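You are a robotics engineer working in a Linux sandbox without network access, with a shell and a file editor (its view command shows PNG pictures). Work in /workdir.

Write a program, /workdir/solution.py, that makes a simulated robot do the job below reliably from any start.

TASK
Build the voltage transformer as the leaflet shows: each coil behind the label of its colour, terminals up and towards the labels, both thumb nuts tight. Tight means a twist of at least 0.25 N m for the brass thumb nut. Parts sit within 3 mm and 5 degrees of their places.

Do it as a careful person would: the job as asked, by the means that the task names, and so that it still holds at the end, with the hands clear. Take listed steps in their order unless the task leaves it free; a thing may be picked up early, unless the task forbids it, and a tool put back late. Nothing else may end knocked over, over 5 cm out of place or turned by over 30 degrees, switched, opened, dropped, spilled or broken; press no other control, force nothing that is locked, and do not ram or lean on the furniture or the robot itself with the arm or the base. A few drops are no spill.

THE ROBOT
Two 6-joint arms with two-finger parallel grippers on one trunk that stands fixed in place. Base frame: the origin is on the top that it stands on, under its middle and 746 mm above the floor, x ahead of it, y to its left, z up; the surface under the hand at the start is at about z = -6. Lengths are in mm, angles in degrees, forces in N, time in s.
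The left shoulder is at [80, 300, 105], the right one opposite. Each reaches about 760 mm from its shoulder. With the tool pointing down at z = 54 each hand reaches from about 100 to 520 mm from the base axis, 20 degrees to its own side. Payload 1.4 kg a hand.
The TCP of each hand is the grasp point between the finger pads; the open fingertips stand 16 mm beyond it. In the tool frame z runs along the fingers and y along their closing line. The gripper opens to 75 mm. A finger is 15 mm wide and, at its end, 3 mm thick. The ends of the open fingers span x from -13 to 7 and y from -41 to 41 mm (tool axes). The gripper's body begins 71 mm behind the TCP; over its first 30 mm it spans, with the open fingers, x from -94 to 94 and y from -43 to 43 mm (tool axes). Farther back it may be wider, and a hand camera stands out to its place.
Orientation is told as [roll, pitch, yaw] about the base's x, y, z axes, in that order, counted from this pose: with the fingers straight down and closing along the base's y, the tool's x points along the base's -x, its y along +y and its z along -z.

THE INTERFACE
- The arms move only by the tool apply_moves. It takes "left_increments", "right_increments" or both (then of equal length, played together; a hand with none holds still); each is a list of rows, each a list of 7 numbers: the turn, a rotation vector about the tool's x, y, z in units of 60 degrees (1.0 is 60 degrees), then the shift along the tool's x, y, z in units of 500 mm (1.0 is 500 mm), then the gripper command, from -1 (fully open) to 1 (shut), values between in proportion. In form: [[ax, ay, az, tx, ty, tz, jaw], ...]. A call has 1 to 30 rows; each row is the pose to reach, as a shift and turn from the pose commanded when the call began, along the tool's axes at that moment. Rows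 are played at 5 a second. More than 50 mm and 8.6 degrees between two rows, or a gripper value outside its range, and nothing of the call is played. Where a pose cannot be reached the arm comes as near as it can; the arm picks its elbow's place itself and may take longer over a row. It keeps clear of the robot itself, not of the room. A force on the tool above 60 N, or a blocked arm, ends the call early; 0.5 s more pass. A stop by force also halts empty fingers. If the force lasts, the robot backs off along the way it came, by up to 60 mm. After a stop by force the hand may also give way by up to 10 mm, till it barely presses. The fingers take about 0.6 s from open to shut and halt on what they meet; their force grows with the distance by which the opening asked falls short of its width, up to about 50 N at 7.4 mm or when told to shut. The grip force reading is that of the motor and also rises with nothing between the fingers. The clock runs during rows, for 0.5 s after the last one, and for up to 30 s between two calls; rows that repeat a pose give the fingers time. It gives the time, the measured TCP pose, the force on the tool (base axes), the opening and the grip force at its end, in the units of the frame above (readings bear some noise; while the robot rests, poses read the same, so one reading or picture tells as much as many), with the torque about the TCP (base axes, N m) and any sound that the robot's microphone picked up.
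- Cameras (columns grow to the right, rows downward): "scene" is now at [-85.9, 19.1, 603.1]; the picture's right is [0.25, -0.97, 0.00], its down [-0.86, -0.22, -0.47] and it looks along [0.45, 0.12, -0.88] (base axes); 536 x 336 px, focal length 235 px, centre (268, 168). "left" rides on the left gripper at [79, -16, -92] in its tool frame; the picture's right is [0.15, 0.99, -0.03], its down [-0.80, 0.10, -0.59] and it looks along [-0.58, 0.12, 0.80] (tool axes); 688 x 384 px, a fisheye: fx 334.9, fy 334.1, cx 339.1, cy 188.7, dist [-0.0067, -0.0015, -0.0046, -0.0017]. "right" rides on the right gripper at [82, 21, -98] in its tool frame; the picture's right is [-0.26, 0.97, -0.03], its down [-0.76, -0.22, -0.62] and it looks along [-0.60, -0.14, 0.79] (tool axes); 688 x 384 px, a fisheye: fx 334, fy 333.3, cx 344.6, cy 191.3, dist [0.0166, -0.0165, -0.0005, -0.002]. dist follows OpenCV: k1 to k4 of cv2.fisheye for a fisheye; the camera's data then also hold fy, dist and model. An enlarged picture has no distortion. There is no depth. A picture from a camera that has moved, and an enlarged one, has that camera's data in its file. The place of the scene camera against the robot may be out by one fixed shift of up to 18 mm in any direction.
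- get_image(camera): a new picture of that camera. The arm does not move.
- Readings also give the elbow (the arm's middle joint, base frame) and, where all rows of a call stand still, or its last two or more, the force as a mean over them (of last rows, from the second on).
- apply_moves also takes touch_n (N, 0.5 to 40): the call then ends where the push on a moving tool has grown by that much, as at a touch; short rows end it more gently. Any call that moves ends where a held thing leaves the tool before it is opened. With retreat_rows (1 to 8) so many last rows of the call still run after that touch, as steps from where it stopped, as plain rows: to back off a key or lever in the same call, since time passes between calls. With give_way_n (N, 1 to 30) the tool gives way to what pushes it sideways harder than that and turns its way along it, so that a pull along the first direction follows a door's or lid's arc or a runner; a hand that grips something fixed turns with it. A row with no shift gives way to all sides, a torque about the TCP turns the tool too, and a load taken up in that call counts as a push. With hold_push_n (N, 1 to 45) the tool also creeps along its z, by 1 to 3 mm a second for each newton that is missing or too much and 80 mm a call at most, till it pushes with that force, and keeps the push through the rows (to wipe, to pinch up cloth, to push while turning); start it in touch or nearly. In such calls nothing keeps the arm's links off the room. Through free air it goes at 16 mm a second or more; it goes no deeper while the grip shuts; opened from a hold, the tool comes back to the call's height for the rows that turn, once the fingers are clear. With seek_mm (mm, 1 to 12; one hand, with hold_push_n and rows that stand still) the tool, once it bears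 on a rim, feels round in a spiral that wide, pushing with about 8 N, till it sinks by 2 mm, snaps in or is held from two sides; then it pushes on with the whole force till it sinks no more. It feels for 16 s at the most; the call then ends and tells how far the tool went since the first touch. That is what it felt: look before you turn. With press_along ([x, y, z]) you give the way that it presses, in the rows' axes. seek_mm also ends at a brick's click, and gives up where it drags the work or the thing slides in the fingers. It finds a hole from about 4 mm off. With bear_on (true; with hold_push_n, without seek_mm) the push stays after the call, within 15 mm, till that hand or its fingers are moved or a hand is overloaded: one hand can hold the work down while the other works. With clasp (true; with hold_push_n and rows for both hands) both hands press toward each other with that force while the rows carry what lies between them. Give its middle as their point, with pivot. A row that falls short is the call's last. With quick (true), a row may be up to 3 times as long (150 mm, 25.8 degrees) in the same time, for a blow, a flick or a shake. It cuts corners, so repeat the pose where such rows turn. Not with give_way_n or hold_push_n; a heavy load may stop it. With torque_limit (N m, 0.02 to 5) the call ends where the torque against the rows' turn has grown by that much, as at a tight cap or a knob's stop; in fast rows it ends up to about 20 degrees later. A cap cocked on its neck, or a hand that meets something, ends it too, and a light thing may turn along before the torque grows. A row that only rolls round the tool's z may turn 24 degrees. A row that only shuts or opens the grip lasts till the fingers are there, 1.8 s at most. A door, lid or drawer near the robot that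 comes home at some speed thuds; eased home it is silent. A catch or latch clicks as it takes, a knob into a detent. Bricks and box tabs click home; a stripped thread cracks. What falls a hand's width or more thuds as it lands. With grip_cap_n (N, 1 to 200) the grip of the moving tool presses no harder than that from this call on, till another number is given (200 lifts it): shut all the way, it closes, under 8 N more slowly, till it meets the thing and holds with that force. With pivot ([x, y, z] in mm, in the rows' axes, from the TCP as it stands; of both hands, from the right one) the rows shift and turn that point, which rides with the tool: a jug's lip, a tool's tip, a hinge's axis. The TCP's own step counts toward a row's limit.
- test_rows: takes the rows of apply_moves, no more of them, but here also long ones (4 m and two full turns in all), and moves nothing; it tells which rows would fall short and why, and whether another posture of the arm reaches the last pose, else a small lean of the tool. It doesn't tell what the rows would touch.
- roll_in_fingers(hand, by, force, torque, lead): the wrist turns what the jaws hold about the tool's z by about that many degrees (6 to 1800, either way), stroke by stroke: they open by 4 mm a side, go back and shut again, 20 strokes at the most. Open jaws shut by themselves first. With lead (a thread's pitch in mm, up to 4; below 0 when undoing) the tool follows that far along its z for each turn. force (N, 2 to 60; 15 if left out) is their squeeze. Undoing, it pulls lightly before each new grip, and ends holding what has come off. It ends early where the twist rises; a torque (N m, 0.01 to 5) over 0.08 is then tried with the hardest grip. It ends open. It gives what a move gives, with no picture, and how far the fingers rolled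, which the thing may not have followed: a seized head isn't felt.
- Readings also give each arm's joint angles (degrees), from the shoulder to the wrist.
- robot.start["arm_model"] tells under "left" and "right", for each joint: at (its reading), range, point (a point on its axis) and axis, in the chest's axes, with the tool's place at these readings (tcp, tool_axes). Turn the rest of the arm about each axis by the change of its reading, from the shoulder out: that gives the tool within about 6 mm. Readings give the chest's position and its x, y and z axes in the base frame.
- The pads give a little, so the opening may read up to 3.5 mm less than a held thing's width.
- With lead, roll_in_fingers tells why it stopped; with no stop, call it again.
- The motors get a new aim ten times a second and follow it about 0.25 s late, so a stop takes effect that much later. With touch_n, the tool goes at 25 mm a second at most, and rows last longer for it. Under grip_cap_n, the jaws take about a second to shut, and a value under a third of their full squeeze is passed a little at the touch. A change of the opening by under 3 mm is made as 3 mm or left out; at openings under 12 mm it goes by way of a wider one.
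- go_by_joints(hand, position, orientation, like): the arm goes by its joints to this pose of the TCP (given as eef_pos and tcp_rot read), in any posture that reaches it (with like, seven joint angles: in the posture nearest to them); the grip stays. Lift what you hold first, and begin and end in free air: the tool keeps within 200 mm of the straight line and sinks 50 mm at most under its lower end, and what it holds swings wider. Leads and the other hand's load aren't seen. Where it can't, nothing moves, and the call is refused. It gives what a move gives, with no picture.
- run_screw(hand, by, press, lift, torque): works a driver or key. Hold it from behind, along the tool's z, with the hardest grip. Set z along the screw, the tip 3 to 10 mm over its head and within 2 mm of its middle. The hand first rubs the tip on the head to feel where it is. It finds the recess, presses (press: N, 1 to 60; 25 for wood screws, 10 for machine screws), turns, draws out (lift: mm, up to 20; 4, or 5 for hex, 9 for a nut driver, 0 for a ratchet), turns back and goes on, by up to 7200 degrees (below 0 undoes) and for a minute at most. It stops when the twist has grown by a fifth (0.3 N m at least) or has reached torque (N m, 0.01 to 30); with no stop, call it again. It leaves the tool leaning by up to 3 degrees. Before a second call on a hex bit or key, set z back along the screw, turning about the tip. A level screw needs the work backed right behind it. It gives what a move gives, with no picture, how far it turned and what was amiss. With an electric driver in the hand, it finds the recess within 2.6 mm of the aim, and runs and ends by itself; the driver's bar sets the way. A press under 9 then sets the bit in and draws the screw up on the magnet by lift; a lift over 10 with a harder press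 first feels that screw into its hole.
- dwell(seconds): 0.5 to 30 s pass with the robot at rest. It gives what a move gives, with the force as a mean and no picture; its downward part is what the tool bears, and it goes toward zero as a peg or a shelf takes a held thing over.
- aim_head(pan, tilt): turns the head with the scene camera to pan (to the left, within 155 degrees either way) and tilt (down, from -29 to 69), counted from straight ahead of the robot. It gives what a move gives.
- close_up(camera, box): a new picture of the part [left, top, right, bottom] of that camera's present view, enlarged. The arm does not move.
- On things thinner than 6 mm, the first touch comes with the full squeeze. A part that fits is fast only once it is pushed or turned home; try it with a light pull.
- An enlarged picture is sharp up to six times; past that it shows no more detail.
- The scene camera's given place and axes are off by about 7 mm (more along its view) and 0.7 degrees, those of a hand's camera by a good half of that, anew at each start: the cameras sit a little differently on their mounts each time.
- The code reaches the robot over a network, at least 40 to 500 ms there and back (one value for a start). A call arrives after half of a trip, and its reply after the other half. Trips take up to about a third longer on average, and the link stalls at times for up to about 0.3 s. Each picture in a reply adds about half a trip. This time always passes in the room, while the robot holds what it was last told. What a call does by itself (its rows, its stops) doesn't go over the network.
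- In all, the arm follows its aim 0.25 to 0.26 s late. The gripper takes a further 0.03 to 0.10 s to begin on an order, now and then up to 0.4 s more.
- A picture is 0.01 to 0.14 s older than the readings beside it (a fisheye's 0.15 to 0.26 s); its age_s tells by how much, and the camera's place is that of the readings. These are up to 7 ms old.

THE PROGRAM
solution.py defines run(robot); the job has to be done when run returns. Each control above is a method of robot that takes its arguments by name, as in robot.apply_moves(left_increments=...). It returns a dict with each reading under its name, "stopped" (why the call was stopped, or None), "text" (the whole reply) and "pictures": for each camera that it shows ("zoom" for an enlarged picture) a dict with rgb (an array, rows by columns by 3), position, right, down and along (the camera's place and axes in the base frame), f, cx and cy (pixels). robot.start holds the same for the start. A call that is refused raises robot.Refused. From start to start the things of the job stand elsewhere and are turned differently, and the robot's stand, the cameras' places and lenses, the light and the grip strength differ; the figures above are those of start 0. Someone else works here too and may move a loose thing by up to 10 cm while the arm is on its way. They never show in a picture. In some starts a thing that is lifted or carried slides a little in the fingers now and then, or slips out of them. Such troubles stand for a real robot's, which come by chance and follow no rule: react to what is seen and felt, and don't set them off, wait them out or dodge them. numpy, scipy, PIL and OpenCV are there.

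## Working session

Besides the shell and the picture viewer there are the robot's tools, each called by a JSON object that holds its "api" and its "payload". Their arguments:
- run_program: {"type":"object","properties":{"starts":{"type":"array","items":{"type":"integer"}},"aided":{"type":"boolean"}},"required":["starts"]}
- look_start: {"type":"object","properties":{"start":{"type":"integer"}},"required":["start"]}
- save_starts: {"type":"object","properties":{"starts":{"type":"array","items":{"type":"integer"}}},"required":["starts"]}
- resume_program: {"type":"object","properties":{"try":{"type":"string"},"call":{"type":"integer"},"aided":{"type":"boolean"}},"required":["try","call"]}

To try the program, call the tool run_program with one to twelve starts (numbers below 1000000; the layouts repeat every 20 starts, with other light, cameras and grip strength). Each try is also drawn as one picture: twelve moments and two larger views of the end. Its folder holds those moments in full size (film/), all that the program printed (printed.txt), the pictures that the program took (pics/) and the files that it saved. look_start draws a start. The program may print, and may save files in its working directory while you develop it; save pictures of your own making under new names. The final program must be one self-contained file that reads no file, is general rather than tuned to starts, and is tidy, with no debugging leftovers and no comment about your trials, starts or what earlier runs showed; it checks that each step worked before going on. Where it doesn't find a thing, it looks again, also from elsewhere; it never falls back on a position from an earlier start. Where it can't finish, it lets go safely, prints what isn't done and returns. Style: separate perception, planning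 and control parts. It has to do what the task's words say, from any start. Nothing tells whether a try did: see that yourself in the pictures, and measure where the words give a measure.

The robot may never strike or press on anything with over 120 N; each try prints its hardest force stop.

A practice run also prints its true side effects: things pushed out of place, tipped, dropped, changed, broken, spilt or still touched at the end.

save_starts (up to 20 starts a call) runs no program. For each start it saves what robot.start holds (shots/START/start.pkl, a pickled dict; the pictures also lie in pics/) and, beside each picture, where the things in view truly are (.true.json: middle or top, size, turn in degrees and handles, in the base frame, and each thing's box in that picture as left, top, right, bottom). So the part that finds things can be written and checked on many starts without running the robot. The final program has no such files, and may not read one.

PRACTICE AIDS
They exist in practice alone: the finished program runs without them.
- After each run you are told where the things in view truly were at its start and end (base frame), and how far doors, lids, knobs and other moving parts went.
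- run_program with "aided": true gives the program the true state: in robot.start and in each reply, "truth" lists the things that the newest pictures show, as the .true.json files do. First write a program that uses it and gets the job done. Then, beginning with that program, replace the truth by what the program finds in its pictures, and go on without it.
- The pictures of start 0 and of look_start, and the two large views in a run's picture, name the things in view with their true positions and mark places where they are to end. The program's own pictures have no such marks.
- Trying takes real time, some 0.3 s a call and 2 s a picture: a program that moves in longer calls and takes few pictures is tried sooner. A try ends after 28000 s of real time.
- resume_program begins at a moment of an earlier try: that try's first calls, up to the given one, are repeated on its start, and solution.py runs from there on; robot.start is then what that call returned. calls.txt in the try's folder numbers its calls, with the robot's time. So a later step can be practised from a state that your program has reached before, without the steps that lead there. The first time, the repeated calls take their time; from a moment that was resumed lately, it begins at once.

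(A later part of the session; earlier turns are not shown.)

```bash
cd /workdir && wc -l src/*.py && cat src/a_geometry.py src/b_parts.py src/c_arm.py
```

```text
   256 src/a_geometry.py
   132 src/b_parts.py
   111 src/c_arm.py
   209 src/d_vision.py
   253 src/e_world.py
   315 src/f_eyes.py
   447 src/g_plan.py
   223 src/h_control.py
   439 src/i_job.py
  2385 total
"""Builds the voltage transformer: collars, coils, yoke, clamp bar and thumb nuts, in that order.

Lengths are in mm and angles in degrees. A pose is a 4 x 4 matrix, and a twist is a small change
of pose: a rotation vector followed by a shift.
"""
import contextlib
import functools
import itertools
import math
import re
from dataclasses import dataclass, field

import cv2
import numpy as np
from scipy.sparse.csgraph import dijkstra
from scipy.spatial import ConvexHull
from scipy.spatial.transform import Rotation

# ======================================================================================
# Geometry
# ======================================================================================

X, Y, Z = np.eye(3)
norm = np.linalg.norm


def shift(x=0.0, y=0.0, z=0.0):
    pose = np.eye(4)
    pose[:3, 3] = x, y, z
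    return pose


def turn(vector):
    """The pose that turns by a rotation vector."""
    pose = np.eye(4)
    pose[:3, :3] = cv2.Rodrigues(np.radians(np.asarray(vector, float)))[0]
    return pose


def inverse(pose):
    result = np.eye(4)
    result[:3, :3] = pose[:3, :3].T
    result[:3, 3] = -pose[:3, 3] @ pose[:3, :3]
    return result


def carry(pose, points):
    return np.asarray(points, float) @ pose[:3, :3].T + pose[:3, 3]


def from_twist(twist):
    pose = turn(twist[:3])
    pose[:3, 3] = twist[3:]
    return pose


def to_twist(pose):
    return np.r_[Rotation.from_matrix(pose[:3, :3]).as_rotvec(degrees=True), pose[:3, 3]]


def blend(start, end, share):
    return start @ from_twist(share * to_twist(inverse(start) @ end))


def unit(vectors):
    return vectors / np.maximum(norm(vectors, axis=-1, keepdims=True), 1e-9)


def angle_between(a, b):
    return math.degrees(math.atan2(norm(np.cross(a, b)), np.dot(a, b)))


def heading(vector):
    return math.degrees(math.atan2(vector[1], vector[0]))


def pieces(length, step):
    return max(1, math.ceil(length / step - 1e-6))


class Solid:
    """A convex body, given by its corners."""

    def __init__(self, corners):
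        self.corners = np.array(corners, float)
        self.planes = np.unique(ConvexHull(self.corners).equations.round(5), axis=0)

    @classmethod
    def box(cls, xs, ys, zs):
        return cls(list(itertools.product(xs, ys, zs)))

    @classmethod
    def drum(cls, x, y, radius, zs, sides=12):
        angles = np.arange(sides) * 2 * math.pi / sides
        return cls([(x + radius * math.cos(a), y + radius * math.sin(a), z)
                    for a in angles for z in zs])

    def moved(self, pose):
        return Solid(carry(pose, self.corners))

    def ribs(self, step):
        """Points along all edges."""
        touching = np.abs(self.planes[:, :3] @ self.corners.T + self.planes[:, 3:]) < 1e-2
        shared = touching.T.astype(int) @ touching.astype(int)
        ends = [(self.corners[i], self.corners[j]) for i, j in np.argwhere(np.triu(shared, 1) > 1)]
        return np.vstack([self.corners]
                         + [np.linspace(a, b, pieces(norm(b - a), step) + 1)[1:-1] for a, b in ends])

    def hides(self, points, eye, margin):
        """Whether the body, grown by the margin, lies between each point and the eye."""
        near = self.planes[:, :3] @ points.T + self.planes[:, 3:] - margin
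        far = (self.planes[:, :3] @ eye + self.planes[:, 3] - margin)[:, None]
        crossing = near / np.where(np.abs(near - far) < 1e-9, 1e-9, near - far)
        enters = np.where(near > 0, np.where(far > 0, 2.0, crossing), 0.0).max(axis=0)
        leaves = np.where((near <= 0) & (far > 0), crossing, 1.0).min(axis=0)
        return enters < leaves


class Body:
    """Solids that move together, made ready for distance checks."""

    def __init__(self, solids, step=5.0):
        self.solids = solids
        self.points = np.vstack([solid.ribs(step) for solid in solids])
        self.planes = np.vstack([solid.planes for solid in solids])
        self.firsts = np.cumsum([0] + [len(solid.planes) for solid in solids[:-1]])
        self.low, self.high = self.points.min(axis=0), self.points.max(axis=0)
        self.middle = (self.low + self.high) / 2
        self.radius = norm(self.points - self.middle, axis=1).max()

    def gap_to_points(self, points, far):
        points = points[(np.maximum(self.low - points, points - self.high) < max(far, 0)).all(axis=1)]
        if not len(points):
            return far
        heights = self.planes[:, :3] @ points.T + self.planes[:, 3:]
        return min(far, np.maximum.reduceat(heights, self.firsts).min())

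    def gap(self, pose, other, other_pose, far):
        """A lower bound of the distance between two bodies, cut off at far."""
        relative = inverse(pose) @ other_pose
        if norm(carry(relative, other.middle) - self.middle) > self.radius + other.radius + far:
            return far
        return min(self.gap_to_points(carry(relative, other.points), far),
                   other.gap_to_points(carry(inverse(relative), self.points), far))


# A face beside a level edge, by the outward and the upward part of its normal.
TOP, BOTTOM, WALL, INNER_WALL, SLOPE = (0, 1), (0, -1), (1, 0), (-1, 0), (0.707, 0.707)


class Shape:
    """A rigid thing: the solids that fill it and points on the edges that a camera sees."""

    def __init__(self, step):
        self.step = step
        self.solids = []
        self.edges = np.zeros((0, 13))  # point, direction, both faces' normals, bevel
        self.pins = np.zeros((0, 4))  # point on an upright axis, radius

    def line(self, start, end, face, other_face, bevel=0.0):
        start, end = np.array(start, float), np.array(end, float)
        count = pieces(norm(end - start), self.step)
        rows = [np.r_[start + (end - start) * (k + 0.75) / (count + 0.5), unit(end - start),
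                      face, other_face, bevel] for k in range(count)]
        self.edges = np.vstack([self.edges, rows])

    def outline(self, xs, ys, z, faces=(TOP, TOP), bevel=0.0):
        """A level rectangle between two faces."""
        for sign, x, y in zip((-1, 1), xs, ys):
            for start, end, out in (((x, ys[0], z), (x, ys[1], z), sign * X),
                                    ((xs[0], y, z), (xs[1], y, z), sign * Y)):
                self.line(start, end, *(a * out + b * Z for a, b in faces), bevel)

    def circle(self, x, y, z, radius, faces=(TOP, TOP), bevel=0.0, count=16):
        """A level circle between two faces."""
        angles = np.arange(count) * 2 * math.pi / count
        rows = [np.r_[radius * out + (x, y, z), np.cross(Z, out),
                      np.ravel([a * out + b * Z for a, b in faces]), bevel]
                for out in np.c_[np.cos(angles), np.sin(angles), np.zeros(count)]]
        self.edges = np.vstack([self.edges, rows])

    def uprights(self, xs, ys, zs, bevel=0.0):
        for (i, x), (j, y) in itertools.product(zip((-1, 1), xs), zip((-1, 1), ys)):
            self.line((x, y, zs[0]), (x, y, zs[1]), i * X, j * Y, bevel)

    def block(self, xs, ys, zs, bevel):
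        self.solids.append(Solid.box(xs, ys, zs))
        self.outline(xs, ys, zs[1], (TOP, WALL), bevel)
        self.outline(xs, ys, zs[0], (BOTTOM, WALL), bevel)
        if zs[1] - zs[0] > 5:
            self.uprights(xs, ys, zs, bevel)

    def chamfered_block(self, xs, ys, zs, chamfer):
        inner_xs, inner_ys = ((low + chamfer, high - chamfer) for low, high in (xs, ys))
        shoulder = zs[1] - chamfer
        self.solids.append(Solid([*itertools.product(xs, ys, (zs[0], shoulder)),
                                  *itertools.product(inner_xs, inner_ys, zs[1:])]))
        self.outline(inner_xs, inner_ys, zs[1], (TOP, SLOPE))
        self.outline(xs, ys, shoulder, (SLOPE, WALL))

    def pin(self, x, y, radius, zs):
        self.solids.append(Solid.drum(x, y, radius, zs))
        heights = np.linspace(zs[0] + 1.5, zs[1] - 1.5, pieces(zs[1] - zs[0], 0.7 * self.step))
        self.pins = np.vstack([self.pins, [(x, y, z, radius) for z in heights]])

    def joined(self, other, pose):
        """This shape with another one standing upright on it at the pose."""
        shape = Shape(self.step)
        shape.solids = self.solids + [solid.moved(pose) for solid in other.solids]
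        turned = [other.edges[:, k:k + 3] @ pose[:3, :3].T for k in (3, 6, 9)]
        moved = np.hstack([carry(pose, other.edges[:, :3]), *turned, other.edges[:, 12:]])
        shape.edges = np.vstack([self.edges, moved])
        shape.pins = np.vstack([self.pins, np.c_[carry(pose, other.pins[:, :3]), other.pins[:, 3]]])
        return shape

    def body(self):
        return Body(self.solids)

    def bottom(self, pose):
        return (self.body.points @ pose[2, :3]).min() + pose[2, 3]

    def levelled(self, pose, height):
        """The nearest pose in which the shape lies flat at that height."""
        upright = np.abs(pose[2, :3]).argmax()
        axis = pose[:3, upright] * np.sign(pose[2, upright])
        middle = shift(*carry(pose, self.body.middle))
        pose = middle @ turn(angle_between(axis, Z) * unit(np.cross(axis, Z))) @ inverse(middle) @ pose
        return shift(z=height - self.bottom(pose)) @ pose

    def seen_from(self, eye):
        """Points on the edges in sight, the edges' directions and how unsharp they are."""
        point, direction, first, second = (self.edges[:, k:k + 3] for k in (0, 3, 6, 9))
        bevel = self.edges[:, 12]
        sight = unit(eye - point)
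        a, b = (first * sight).sum(axis=1), (second * sight).sum(axis=1)
        crease = (a > 0) & (b > 0)
        share = np.where(crease, 0.5 + 0.3 * np.abs(first[:, 2]), (a > b) == (a + b > 0))[:, None]
        point = point - bevel[:, None] * (share * first + (1 - share) * second)
        facing = np.maximum(a, b) > 0.05
        probes = self.edges[facing, :3] + 0.1 * (first + second)[facing]

        axis, radius = self.pins[:, :3], self.pins[:, 3:]
        level = (eye - axis) * (1, 1, 0)
        lean = np.minimum(radius / np.maximum(norm(level, axis=1, keepdims=True), 1e-6), 1.0)
        flanks = np.vstack([axis + radius * (lean * unit(level) + side * np.sqrt(1 - lean ** 2)
                                             * np.cross(Z, unit(level))) for side in (-1, 1)])
        points = np.vstack([point[facing], flanks])
        directions = np.vstack([direction[facing], np.tile(Z, (len(flanks), 1))])
        blurs = np.r_[np.where(crease, 0.6, 0.15)[facing] * bevel[facing], np.zeros(len(flanks))]
        probes = np.vstack([probes, flanks])
        free = np.ones(len(points), bool)
        for solid in self.solids:
            free[free] = ~solid.hides(probes[free], eye, -0.05)
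        return points[free], directions[free], blurs[free]


# ======================================================================================
# The things of the job. Each has its origin under its middle, with z up. The core's labels and
# a coil's terminals are on the -y side.
# ======================================================================================

LIMB_X, LIMB_WIDTH = 35.0, 28.0
RAIL_TOP, LIMB_TOP, STUD_TOP = 38.9, 102.0, 150.0
COLLAR_HEIGHT, COIL_HEIGHT, YOKE_HEIGHT, BAR_HEIGHT, NUT_HEIGHT = 9.0, 52.0, 26.0, 9.0, 13.0
LABEL_XS, LABEL_YS, LABEL_Z = (38.0, 82.0), (-49.0, -33.0), 10.5
TERMINAL = np.array([13.0, -22.2, 62.2])
THREAD_PITCH, THREAD_LENGTH = 1.0, 6.0
SEAT_PLAY = 0.5


def both(half):
    return -half, half


def core_shape():
    shape = Shape(4.0)
    shape.chamfered_block(both(95), both(55), (0, 10.3), 2.05)
    shape.solids.append(Solid.box(both(49), both(14), (10, RAIL_TOP)))
    for side in (-1, 1):
        shape.block(both(63.1), sorted((side * 14, side * 28.1)), (36.4, RAIL_TOP), 0.4)
        shape.block(both(63.1), sorted((side * 14, side * 27.0)), (10.3, 12.7), 0.4)
        shape.solids.append(Solid.box(both(63), sorted((side * 14, side * 16.5)), (10, RAIL_TOP)))
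        xs = (side * LIMB_X - 14, side * LIMB_X + 14)
        shape.chamfered_block(xs, both(14), (RAIL_TOP, LIMB_TOP), 1.8)
        shape.uprights(xs, both(14), (RAIL_TOP, LIMB_TOP - 2))
        shape.pin(side * LIMB_X, 0, 2.88, (LIMB_TOP, STUD_TOP))
        shape.circle(side * LIMB_X, 0, STUD_TOP, 2.88, (TOP, WALL), 0.8, 8)
        shape.outline(sorted(side * x for x in LABEL_XS), LABEL_YS, LABEL_Z)
    return shape


def collar_shape():
    shape = Shape(2.5)
    shape.block(both(27), both(27), (0, COLLAR_HEIGHT), 0.65)
    shape.outline(both(14.6), both(14.6), COLLAR_HEIGHT, (TOP, INNER_WALL), 0.65)
    return shape


def coil_shape():
    shape = Shape(3.0)
    shape.block(both(28), both(28), (0, 3), 0.6)
    shape.block(both(28), both(28), (COIL_HEIGHT - 3, COIL_HEIGHT), 0.6)
    shape.outline(both(14.55), both(14.55), COIL_HEIGHT, (TOP, INNER_WALL), 0.6)
    shape.solids.append(Solid.box(both(26), both(26), (2, COIL_HEIGHT - 2)))
    for x, y, z in (TERMINAL, TERMINAL * (-1, 1, 1)):
        shape.solids.append(Solid.drum(x, y, 3.5, (COIL_HEIGHT, z), 8))
        shape.circle(x, y, z, 3.5, count=10)
    return shape


def beam_shape(half_length, half_width, height):
    shape = Shape(3.0)
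    shape.block(both(half_length), both(half_width), (0, height), 0.35)
    for x in both(LIMB_X):
        shape.circle(x, 0, height, 3.5, (TOP, INNER_WALL), 0.3)
    return shape


def nut_shape():
    shape = Shape(1.8)
    shape.pin(0, 0, 13.0, (3.0, NUT_HEIGHT))
    shape.solids.append(Solid.drum(0, 0, 7.8, (0, 3), 8))
    shape.circle(0, 0, NUT_HEIGHT, 12.2, (TOP, SLOPE), count=52)
    shape.circle(0, 0, NUT_HEIGHT, 4.15, count=20)
    shape.circle(0, 0, 3.0, 13.0, (BOTTOM, WALL), 0.7, 44)
    shape.circle(0, 0, 0.0, 7.8, (BOTTOM, WALL), 0.5, 28)
    shape.circle(0, 0, 0.0, 4.15, (BOTTOM, BOTTOM), count=20)
    return shape


def leaflet_shape():
    shape = Shape(8.0)
    foot, head = (-96.5, 2.0), (47.0, 262.0)
    shape.solids += [Solid([(x, y + back, z) for x in both(210) for y, z in (foot, head) for back in (0, 7)]),
                     Solid([(x, y, z) for x in both(140) for y, z in (foot, head, (96, 0))]),
                     Solid.box(both(210), both(96), (0, 4))]
    corners = [(-210, *foot), (210, *foot), (210, *head), (-210, *head)]
    front = unit(np.cross(X, np.subtract(corners[2], corners[1])))
    for start, end in zip(corners, corners[1:] + corners[:1]):
        shape.line(start, end, front, front, 2.0)
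    return shape


@dataclass(frozen=True, eq=False)
class Kind:
    name: str
    shape: Shape
    colour: str
    clarity: float  # the least share of its edges that shows in a picture
    symmetry: int  # in how many ways, turned about z, it is the same
    lookalikes: int  # in how many ways its outline is the same
    tumbles: tuple = ()  # rotation vectors that turn it onto other faces on which it can lie
    marks: tuple = ()  # points that tell lookalike ways apart
    mark_colours: tuple = ()

    def rests(self):
        """The poses in which it can lie on the origin, the upright one first."""
        centred = shift(z=-self.shape.body.middle[2])
        return [np.eye(4)] + [self.shape.levelled(turn(vector) @ centred, 0) for vector in self.tumbles]


LABEL_SPOTS = tuple((side * x, y, LABEL_Z) for side in (-1, 1)
                    for x in np.linspace(LABEL_XS[0] + 3, LABEL_XS[1] - 3, 6)
                    for y in (LABEL_YS[0] + 2, LABEL_YS[1] - 2))
TERMINAL_SPOTS = tuple(TERMINAL * (side, 1, 1) + (x, y, -1) for side in (-1, 1)
                       for x in both(1.5) for y in both(1.5))

ON_ANY_SIDE = (90 * X, -90 * X, 90 * Y, -90 * Y)

LEAFLET = Kind("leaflet", leaflet_shape(), "paper", 0.75, 1, 1)
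CORE = Kind("core", core_shape(), "grey", 0.55, 1, 2, (), LABEL_SPOTS, ("red", "blue"))
COLLAR = Kind("collar", collar_shape(), "buff", 0.7, 4, 4)
RED_COIL = Kind("red coil", coil_shape(), "red", 0.62, 1, 4, ON_ANY_SIDE, TERMINAL_SPOTS, ("brass",))
BLUE_COIL = Kind("blue coil", coil_shape(), "blue", 0.62, 1, 4, ON_ANY_SIDE, TERMINAL_SPOTS, ("brass", "buff"))
YOKE = Kind("yoke", beam_shape(49, 14, YOKE_HEIGHT), "grey", 0.78, 2, 2, (90 * X, 90 * Y))
BAR = Kind("clamp bar", beam_shape(56, 13, BAR_HEIGHT), "brown", 0.72, 2, 2)
NUT = Kind("thumb nut", nut_shape(), "brass", 0.55, 24, 24, (90 * X, 180 * X))

# The leaflet's steps: each part with the x and z of its seat, x counted towards the red label.
STEPS = [
    [(COLLAR, x, RAIL_TOP) for x in both(LIMB_X)],
    [(coil, x, RAIL_TOP + COLLAR_HEIGHT) for coil, x in zip((BLUE_COIL, RED_COIL), both(LIMB_X))],
    [(YOKE, 0.0, LIMB_TOP)],
    [(BAR, 0.0, LIMB_TOP + YOKE_HEIGHT)],
    [(NUT, x, LIMB_TOP + YOKE_HEIGHT + BAR_HEIGHT) for x in both(LIMB_X)],
]

# ======================================================================================
# The robot's build. Joint angles are counted alike for both arms: base, shoulder, elbow, wrist
# pitch, wrist swing and roll, all zero with the upper arm upright and the tool pointing down.
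# ======================================================================================

SIDES = {"left": 1, "right": -1}
DOWN = turn(180 * Y)
UPPER_ARM, FOREARM, WRIST_DROP = 264.0, (245.0, 0.0, 60.0), 74.0
TOOL_OFFSET = np.array([44.0, 0.0, 166.3])
JOINT_LOW = np.array([-147.7, -87.7, -74.0, -177.7, -84.0, -117.7])
JOINT_HIGH = np.array([147.7, 117.7, 84.7, -2.3, 84.0, 117.7])
STRAIGHT_ELBOW = -math.degrees(math.atan2(FOREARM[0], FOREARM[2]))
FULL_OPENING = 75.0
PAD = np.array([(7, 10), (4.5, 16.3), (-6, 16.3), (-18.3, 2.7), (-29.5, -14), (7, -14)])  # x, z


def arm_root(side):
    return np.array([60.0, 300.0 * SIDES[side], 105.0])


def read_joints(reading, side):
    base, shoulder, _, elbow, pitch, swing, roll = reading[side + "_joint angles"]
    sign = SIDES[side]
    return np.array([-sign * base, shoulder, elbow - 90, pitch - 90, sign * (swing - 90), sign * roll])


def read_tool(reading, side):
    pose = shift(*reading[side + "_eef_pos"])
    pose[:3, :3] = Rotation.from_euler("xyz", reading[side + "_tcp_rot"], degrees=True).as_matrix()
    return pose @ DOWN


def link_poses(joints):
    """The poses of upper arm, forearm, wrist and tool, from the arm's root."""
    upper = turn(joints[0] * Z) @ shift(20) @ turn(joints[1] * Y)
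    fore = upper @ shift(z=UPPER_ARM) @ turn(joints[2] * Y)
    wrist = fore @ shift(*FOREARM) @ turn(joints[3] * Y) @ shift(z=-WRIST_DROP)
    tool = wrist @ turn(joints[4] * X) @ turn(joints[5] * Z) @ DOWN @ shift(*TOOL_OFFSET)
    return np.array([upper, fore, wrist, tool])


def solve_joints(tools):
    """The joint angles for tool poses given from the arm's root, whatever their limits."""
    wrist = tools[..., :3, 3] - tools[..., :3, :3] @ TOOL_OFFSET
    base = np.arctan2(wrist[..., 1], wrist[..., 0])
    cos, sin = np.cos(base)[..., None], np.sin(base)[..., None]
    axes = tools[..., :3, :3] * (-1, 1, -1)
    ahead = cos * axes[..., 0, :] + sin * axes[..., 1, :]
    aside = cos * axes[..., 1, :] - sin * axes[..., 0, :]
    lean = np.arctan2(ahead[..., 2], axes[..., 2, 2])
    swing = -np.arcsin(np.clip(aside[..., 2], -1, 1))
    roll = np.arctan2(aside[..., 0], aside[..., 1])
    out = np.hypot(wrist[..., 0], wrist[..., 1]) - 20 + WRIST_DROP * np.sin(lean)
    up = wrist[..., 2] + WRIST_DROP * np.cos(lean)
    fore = norm(FOREARM)
    bend = np.arccos(np.clip((out ** 2 + up ** 2 - UPPER_ARM ** 2 - fore ** 2)
                             / (2 * UPPER_ARM * fore), -1, 1))
    shoulder = np.arctan2(out, up) - np.arctan2(fore * np.sin(bend), UPPER_ARM + fore * np.cos(bend))
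    elbow = bend + math.radians(STRAIGHT_ELBOW)
    return np.degrees(np.stack([base, shoulder, elbow, lean - shoulder - elbow, swing, roll], axis=-1))


def joint_room(joints):
    """How far the joints are from the nearest limit. Towards full stretch, 2.5 mm count as a degree."""
    return np.minimum(np.minimum(joints - JOINT_LOW, JOINT_HIGH - joints).min(axis=-1),
                      (joints[..., 2] - STRAIGHT_ELBOW) ** 2 / 128)


LINK_BODIES = [
    Body([Solid.box(both(26), both(31), (36, 226)), Solid.box(both(36), both(42), (226, UPPER_ARM + 36))], 20),
    Body([Solid.box((-36, 60), both(40), (-36, 92)), Solid.box((0, 278), both(33), (28, 92))], 20),
    Body([Solid.box((-32, 45), both(35), (-32, WRIST_DROP + 32))], 15),
]
ARM_FOOT = Body([Solid.box(both(38), both(102), (-115, -85)), Solid.drum(0, 0, 56, (-85, 36))], 20)
MAST = Body([Solid.drum(0, 0, 62, (-10, 22)), Solid.box(both(26), both(26), (0, 60)),
             Solid([(x + lean, y, z) for x in both(18) for y in both(18)
                    for lean, z in ((0, 0), (-78, 400))])], 20)
HEAD = Body([Solid.box((-160, -55), both(55), (400, 660))], 20)


@functools.lru_cache(maxsize=None)
def finger_body(opening):
    """Both fingers, in the tool's frame."""
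    slices = [PAD, [(7, -14), (-29.5, -14), (-56, -45), (7, -45)],
              [(7, -45), (-56, -45), (-94, -60), (-94, -71), (7, -71)]]
    return Body([Solid([(x, side * (opening / 2 + back * np.interp(z, (-60, -14, 17), (25, 6.3, 2.8))), z)
                        for x, z in outline for back in (0, 1)])
                 for side in (-1, 1) for outline in slices], 6)


def palm_body(mount):
    """The gripper behind the fingers and the camera at its mount, in the tool's frame."""
    camera = Solid.box(both(13), both(13), (-26, 2)).moved(mount)
    ends = [carry(mount, (0, 0, -18)), np.array([-20, 0, -125])]
    bracket = Solid([end + corner for end in ends for corner in itertools.product(*[both(6)] * 3)])
    return Body([Solid.box((-94, 7), both(56), (-97, -71)), Solid.drum(-44, 0, 32, (-170, -97), 8),
                 Solid.box((-95, -70), both(20), (-128, -97)), camera, bracket], 8)


def fingertip_shape():
    """The outline of the open fingers as the hand's own camera sees it."""
    shape = Shape(1.2)
    outline = [(-39.1, 0, -28), (-18.3, 0, 2.7), (-6, 0, 16.6), (4.5, 0.3, 16.6), (4.5, 2.8, 16.6),
               (7, 6.3, -13.6), (7, 8.8, -20)]
    for side in (-1, 1):
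        points = [(x, side * (FULL_OPENING / 2 + y), z) for x, y, z in outline]
        for start, end in zip(points, points[1:]):
            shape.line(start, end, X, X)
    return shape
```

```bash
cd /workdir && cat src/h_control.py
```

```text
# ======================================================================================
# Control: moving the arms
# ======================================================================================

HARDEST, SPINNING_SQUEEZE = 200.0, 15.0  # N
TIGHT = 0.42  # N m: the 0.25 that the job asks for, and a margin for the rough reading


class Setback(Exception):
    """A step went wrong in a way that a new attempt may mend."""


class NoPath(Setback):
    """The arm can't get to a posture, and hasn't moved."""


class Arm:
    """Drives one arm to true poses, making up for its learnt errors, its sag and its friction."""

    def __init__(self, robot, world, side, aims):
        self.robot, self.world, self.side, self.state = robot, world, side, world.arms[side]
        self.aims = aims  # the motor angles last commanded, of both arms
        self.lead = np.zeros(6)  # how far the command has to lie beyond the wanted motor angles
        self.wanted = self.state.motors
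        self.opening = FULL_OPENING
        self.reading = robot.start

    def rows(self, aims, opening):
        """Motor angles as the rows of one call."""
        back = inverse(link_poses(self.aims[self.side])[-1])
        twists = np.array([to_twist(back @ link_poses(aim)[-1]) for aim in aims]) / np.repeat([60, 500], 3)
        return {self.side + "_increments": np.insert(twists, 6, 1 - 2 * opening / FULL_OPENING, axis=1).tolist()}

    def reaches(self, tool):
        """Whether the robot, which keeps clear of itself, would take the tool there and a little to all sides."""
        tools = np.array([backed_off(tool)] + [shift(*4 * way) @ tool for way in (X, Y, -X, -Y)])
        ends = self.state.motors_for(self.state.joints_for(tools)).clip(JOINT_LOW, JOINT_HIGH)
        aims = np.vstack([np.linspace(self.aims[self.side], ends[0], 12), ends[1:]])
        text = self.robot.test_rows(**self.rows(aims, self.opening))["text"]
        short = re.search(r"fall short: row ([\d, ]+)", text)
        if short: trace("guard", self.side, ends[1].round(), text[:130])
        return not short or int(short[1].split(",")[-1]) <= 12

    def send(self, aims, opening, **options):
        """Plays one call; tells what kept the arm from its end, if anything."""
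        self.reading = self.robot.apply_moves(**self.rows(aims, opening), **options)
        self.world.take(self.reading)
        self.aims[self.side], self.opening = aims[-1], opening
        if self.reading["stopped"]:
            self.aims.update({side: arm.motors for side, arm in self.world.arms.items()})
        elif "out of reach" in self.reading["text"] and norm((aims[-1] - self.lead - self.state.motors) * LEVERS) > 12:
            self.aims[self.side], self.lead = self.state.motors, np.zeros(6)
            return "the arm doesn't get there"
        return self.reading["stopped"]

    def aims_along(self, path, step):
        """Motor angles for rows that lead through the postures, at most step mm apart."""
        aims = [self.aims[self.side]]
        for joints in path:
            self.wanted = self.state.motors_for(joints)
            if joint_room(self.wanted) < -2 or joints[2] < STRAIGHT_ELBOW + 0.1:
                raise NoPath("that is out of the arm's reach")
            aim = np.clip(self.wanted + self.lead, JOINT_LOW, JOINT_HIGH)
            tools = [link_poses(between)[-1] for between in np.linspace(aims[-1], aim, 5)]
            twists = 4 * np.array([to_twist(inverse(a) @ b) for a, b in zip(tools, tools[1:])])
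            count = max(pieces(norm(twists[:, :3], axis=1).max(), 7.0), pieces(norm(twists[:, 3:], axis=1).max(), step))
            aims += list(np.linspace(aims[-1], aim, count + 1)[1:])
        return aims[1:]

    def follow(self, path, step=30.0, rest=2, **options):
        aims = self.aims_along(path, step)
        aims += aims[-1:] * rest
        for rows in np.array_split(aims, pieces(len(aims), 30)):
            stop = self.send(rows, self.opening, **options)
            load = self.world.held_by(self.side)
            if load and (self.state.opening < 8 or "left the tool" in (stop or "")):
                trace("SLIP", load.kind.name, self.world.pose(load)[:3, 3])
                self.world.lose(load)
                raise Setback(f"the {load.kind.name} slipped out of the fingers")
            if stop:
                raise Setback(stop)

    def travel(self, goal, short_by=0.0):
        """Goes to a posture on a clear path, or stops that far before its end."""
        path = plan_path(self.world, self.side, goal, max(self.opening, self.state.opening))
        if path is None:
            raise NoPath("the arm has no clear path")
        path.insert(0, self.state.joints)
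        gone = np.cumsum([0, *norm(np.diff(path, axis=0) * LEVERS, axis=1)])
        end = gone[-1] - short_by
        if end > 0:
            last = np.array([np.interp(end, gone, angles) for angles in np.transpose(path)])
            self.follow(path[1:np.searchsorted(gone, end)] + [last])
            trace("travel lag", self.lag())

    def glide(self, tool, step=8.0, rest=2, **options):
        """Moves the tool on a straight line."""
        here = self.state.tool
        count = pieces(norm(tool[:3, 3] - here[:3, 3]), 15)
        tools = np.array([blend(here, tool, share) for share in np.linspace(0, 1, count + 1)[1:]])
        self.follow(self.state.joints_for(tools), step, rest, **options)

    @contextlib.contextmanager
    def excursion(self):
        """Brings the tool straight back to where it is now, whatever happens in between."""
        tool = self.state.tool
        try:
            yield
        finally:
            self.glide(tool, 10)

    def lag(self):
        """By what shift the tool has come to rest short of where it was sent."""
        return (link_poses(self.wanted)[-1] - link_poses(self.state.motors)[-1])[:3, 3]

    def learn_lead(self, gain=0.7, bearing=False):
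        """Makes up for the last move's lag in the next. While bearing on something, not in height."""
        wanted = self.wanted
        if bearing:
            wanted = solve_joints(shift(z=-self.lag()[2]) @ link_poses(wanted)[-1])
        self.lead = np.clip(self.lead + gain * (wanted - self.state.motors), -6, 6)

    def settle(self, tool, tolerance=1.2):
        for _ in range(5):
            self.glide(tool)
            self.learn_lead()
            if norm(self.lag() * (1, 1, 1.5)) < tolerance:
                break

    def twist(self, point):
        """The moment on the tool about the upright through the point, in N m."""
        lever = (self.state.tool[:3, 3] - point) / 1000
        return self.reading[self.side + "_moment"][2] + np.cross(lever, self.reading[self.side + "_wrist_force"])[2]

    def open(self, opening):
        self.send([self.aims[self.side]] * 4, min(opening, FULL_OPENING))

    def shut(self, force):
        self.send([self.aims[self.side]] * 7, 0.0, grip_cap_n=force)

    def grasp(self, width, force):
        """Shuts the fingers on something that wide, or else opens them again."""
        opening = self.opening
        self.shut(force)
        trace("width", self.state.opening, self.reading[self.side + "_finger_force"])
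        if not -8 < self.state.opening - width < 3:
            self.open(opening)
            raise Setback("the fingers missed their hold")

    def fold(self):
        """Takes the arm out of the way. As rows count from the last command, that is then set anew."""
        goal = folded_posture(self.world, self.side)
        if norm((self.state.joints - goal) * LEVERS) < 25:
            return
        self.lead = np.zeros(6)
        self.travel(goal)
        tool = shift(*arm_root(self.side)) @ link_poses(self.aims[self.side])[-1] @ DOWN
        with contextlib.suppress(self.robot.Refused):
            self.reading = self.robot.go_by_joints(
                hand=self.side, position=tool[:3, 3].tolist(), like=self.reading[self.side + "_joint angles"],
                orientation=Rotation.from_matrix(tool[:3, :3]).as_euler("xyz", degrees=True).tolist())
            self.world.take(self.reading)
            trace("resync", self.lag(), self.reading["stopped"])


class Wrench:
    """A hand that turns a thumb nut on its stud. Angles count clockwise from a stroke's middle."""

    def __init__(self, arm, nut, seat, grip, half_stroke):
        self.arm, self.world, self.nut, self.seat = arm, arm.world, nut, seat
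        self.grip, self.half_stroke = grip, half_stroke
        self.angle, self.step = 0.0, 10.0
        self.idle_twist = 0.1  # what the turning hand reads with nothing in it

    @property
    def height(self):
        return self.world.off_seat(self.nut, self.seat)[5]

    def tool(self, angle):
        return self.world.pose(self.world.core) @ self.seat @ shift(z=self.height) @ turn(-angle * Z) @ self.grip

    def sweep(self, end):
        """Turns the hand to that angle and gives the twist that it reads there."""
        angles = np.linspace(self.angle, end, pieces(abs(end - self.angle), 6.5) + 1)[1:]
        self.angle = end
        self.arm.follow(self.arm.state.joints_for(np.array([self.tool(angle) for angle in angles])))
        return self.arm.twist(self.world.pose(self.nut)[:3, 3])

    def swing_back(self):
        self.sweep(-self.half_stroke)
        self.arm.learn_lead(0.4)

    @contextlib.contextmanager
    def gripping(self, force):
        self.arm.shut(force)
        try:
            yield
        finally:
            self.arm.open(STROKE_OPENING)

    def spin(self):
        """A stroke with a grip so light that it slips once the nut is down."""
        with self.gripping(SPINNING_SQUEEZE):
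            self.sweep(self.half_stroke)
        self.nut.local = shift(z=-THREAD_PITCH * self.half_stroke / 180) @ self.nut.local

    def tighten(self):
        """A stroke in small steps with the hardest grip; tells whether the nut is tight."""
        twists = [0.0]
        with self.gripping(HARDEST):
            while self.angle < self.half_stroke and np.mean(twists[-2:]) < self.idle_twist + TIGHT + 0.05:
                twists.append(self.sweep(min(self.half_stroke, self.angle + self.step)))
                if twists[-1] > self.idle_twist + 0.12:
                    self.step = 3.0
        trace("twists", np.array(twists))
        if twists[-1] < self.idle_twist + TIGHT:
            return False
        end = self.angle
        self.idle_twist = np.mean([self.sweep(end - back) for back in (9, 6, 3, 0)][2:])
        trace("idle", self.idle_twist)
        return np.mean(twists[-2:]) > self.idle_twist + TIGHT
```

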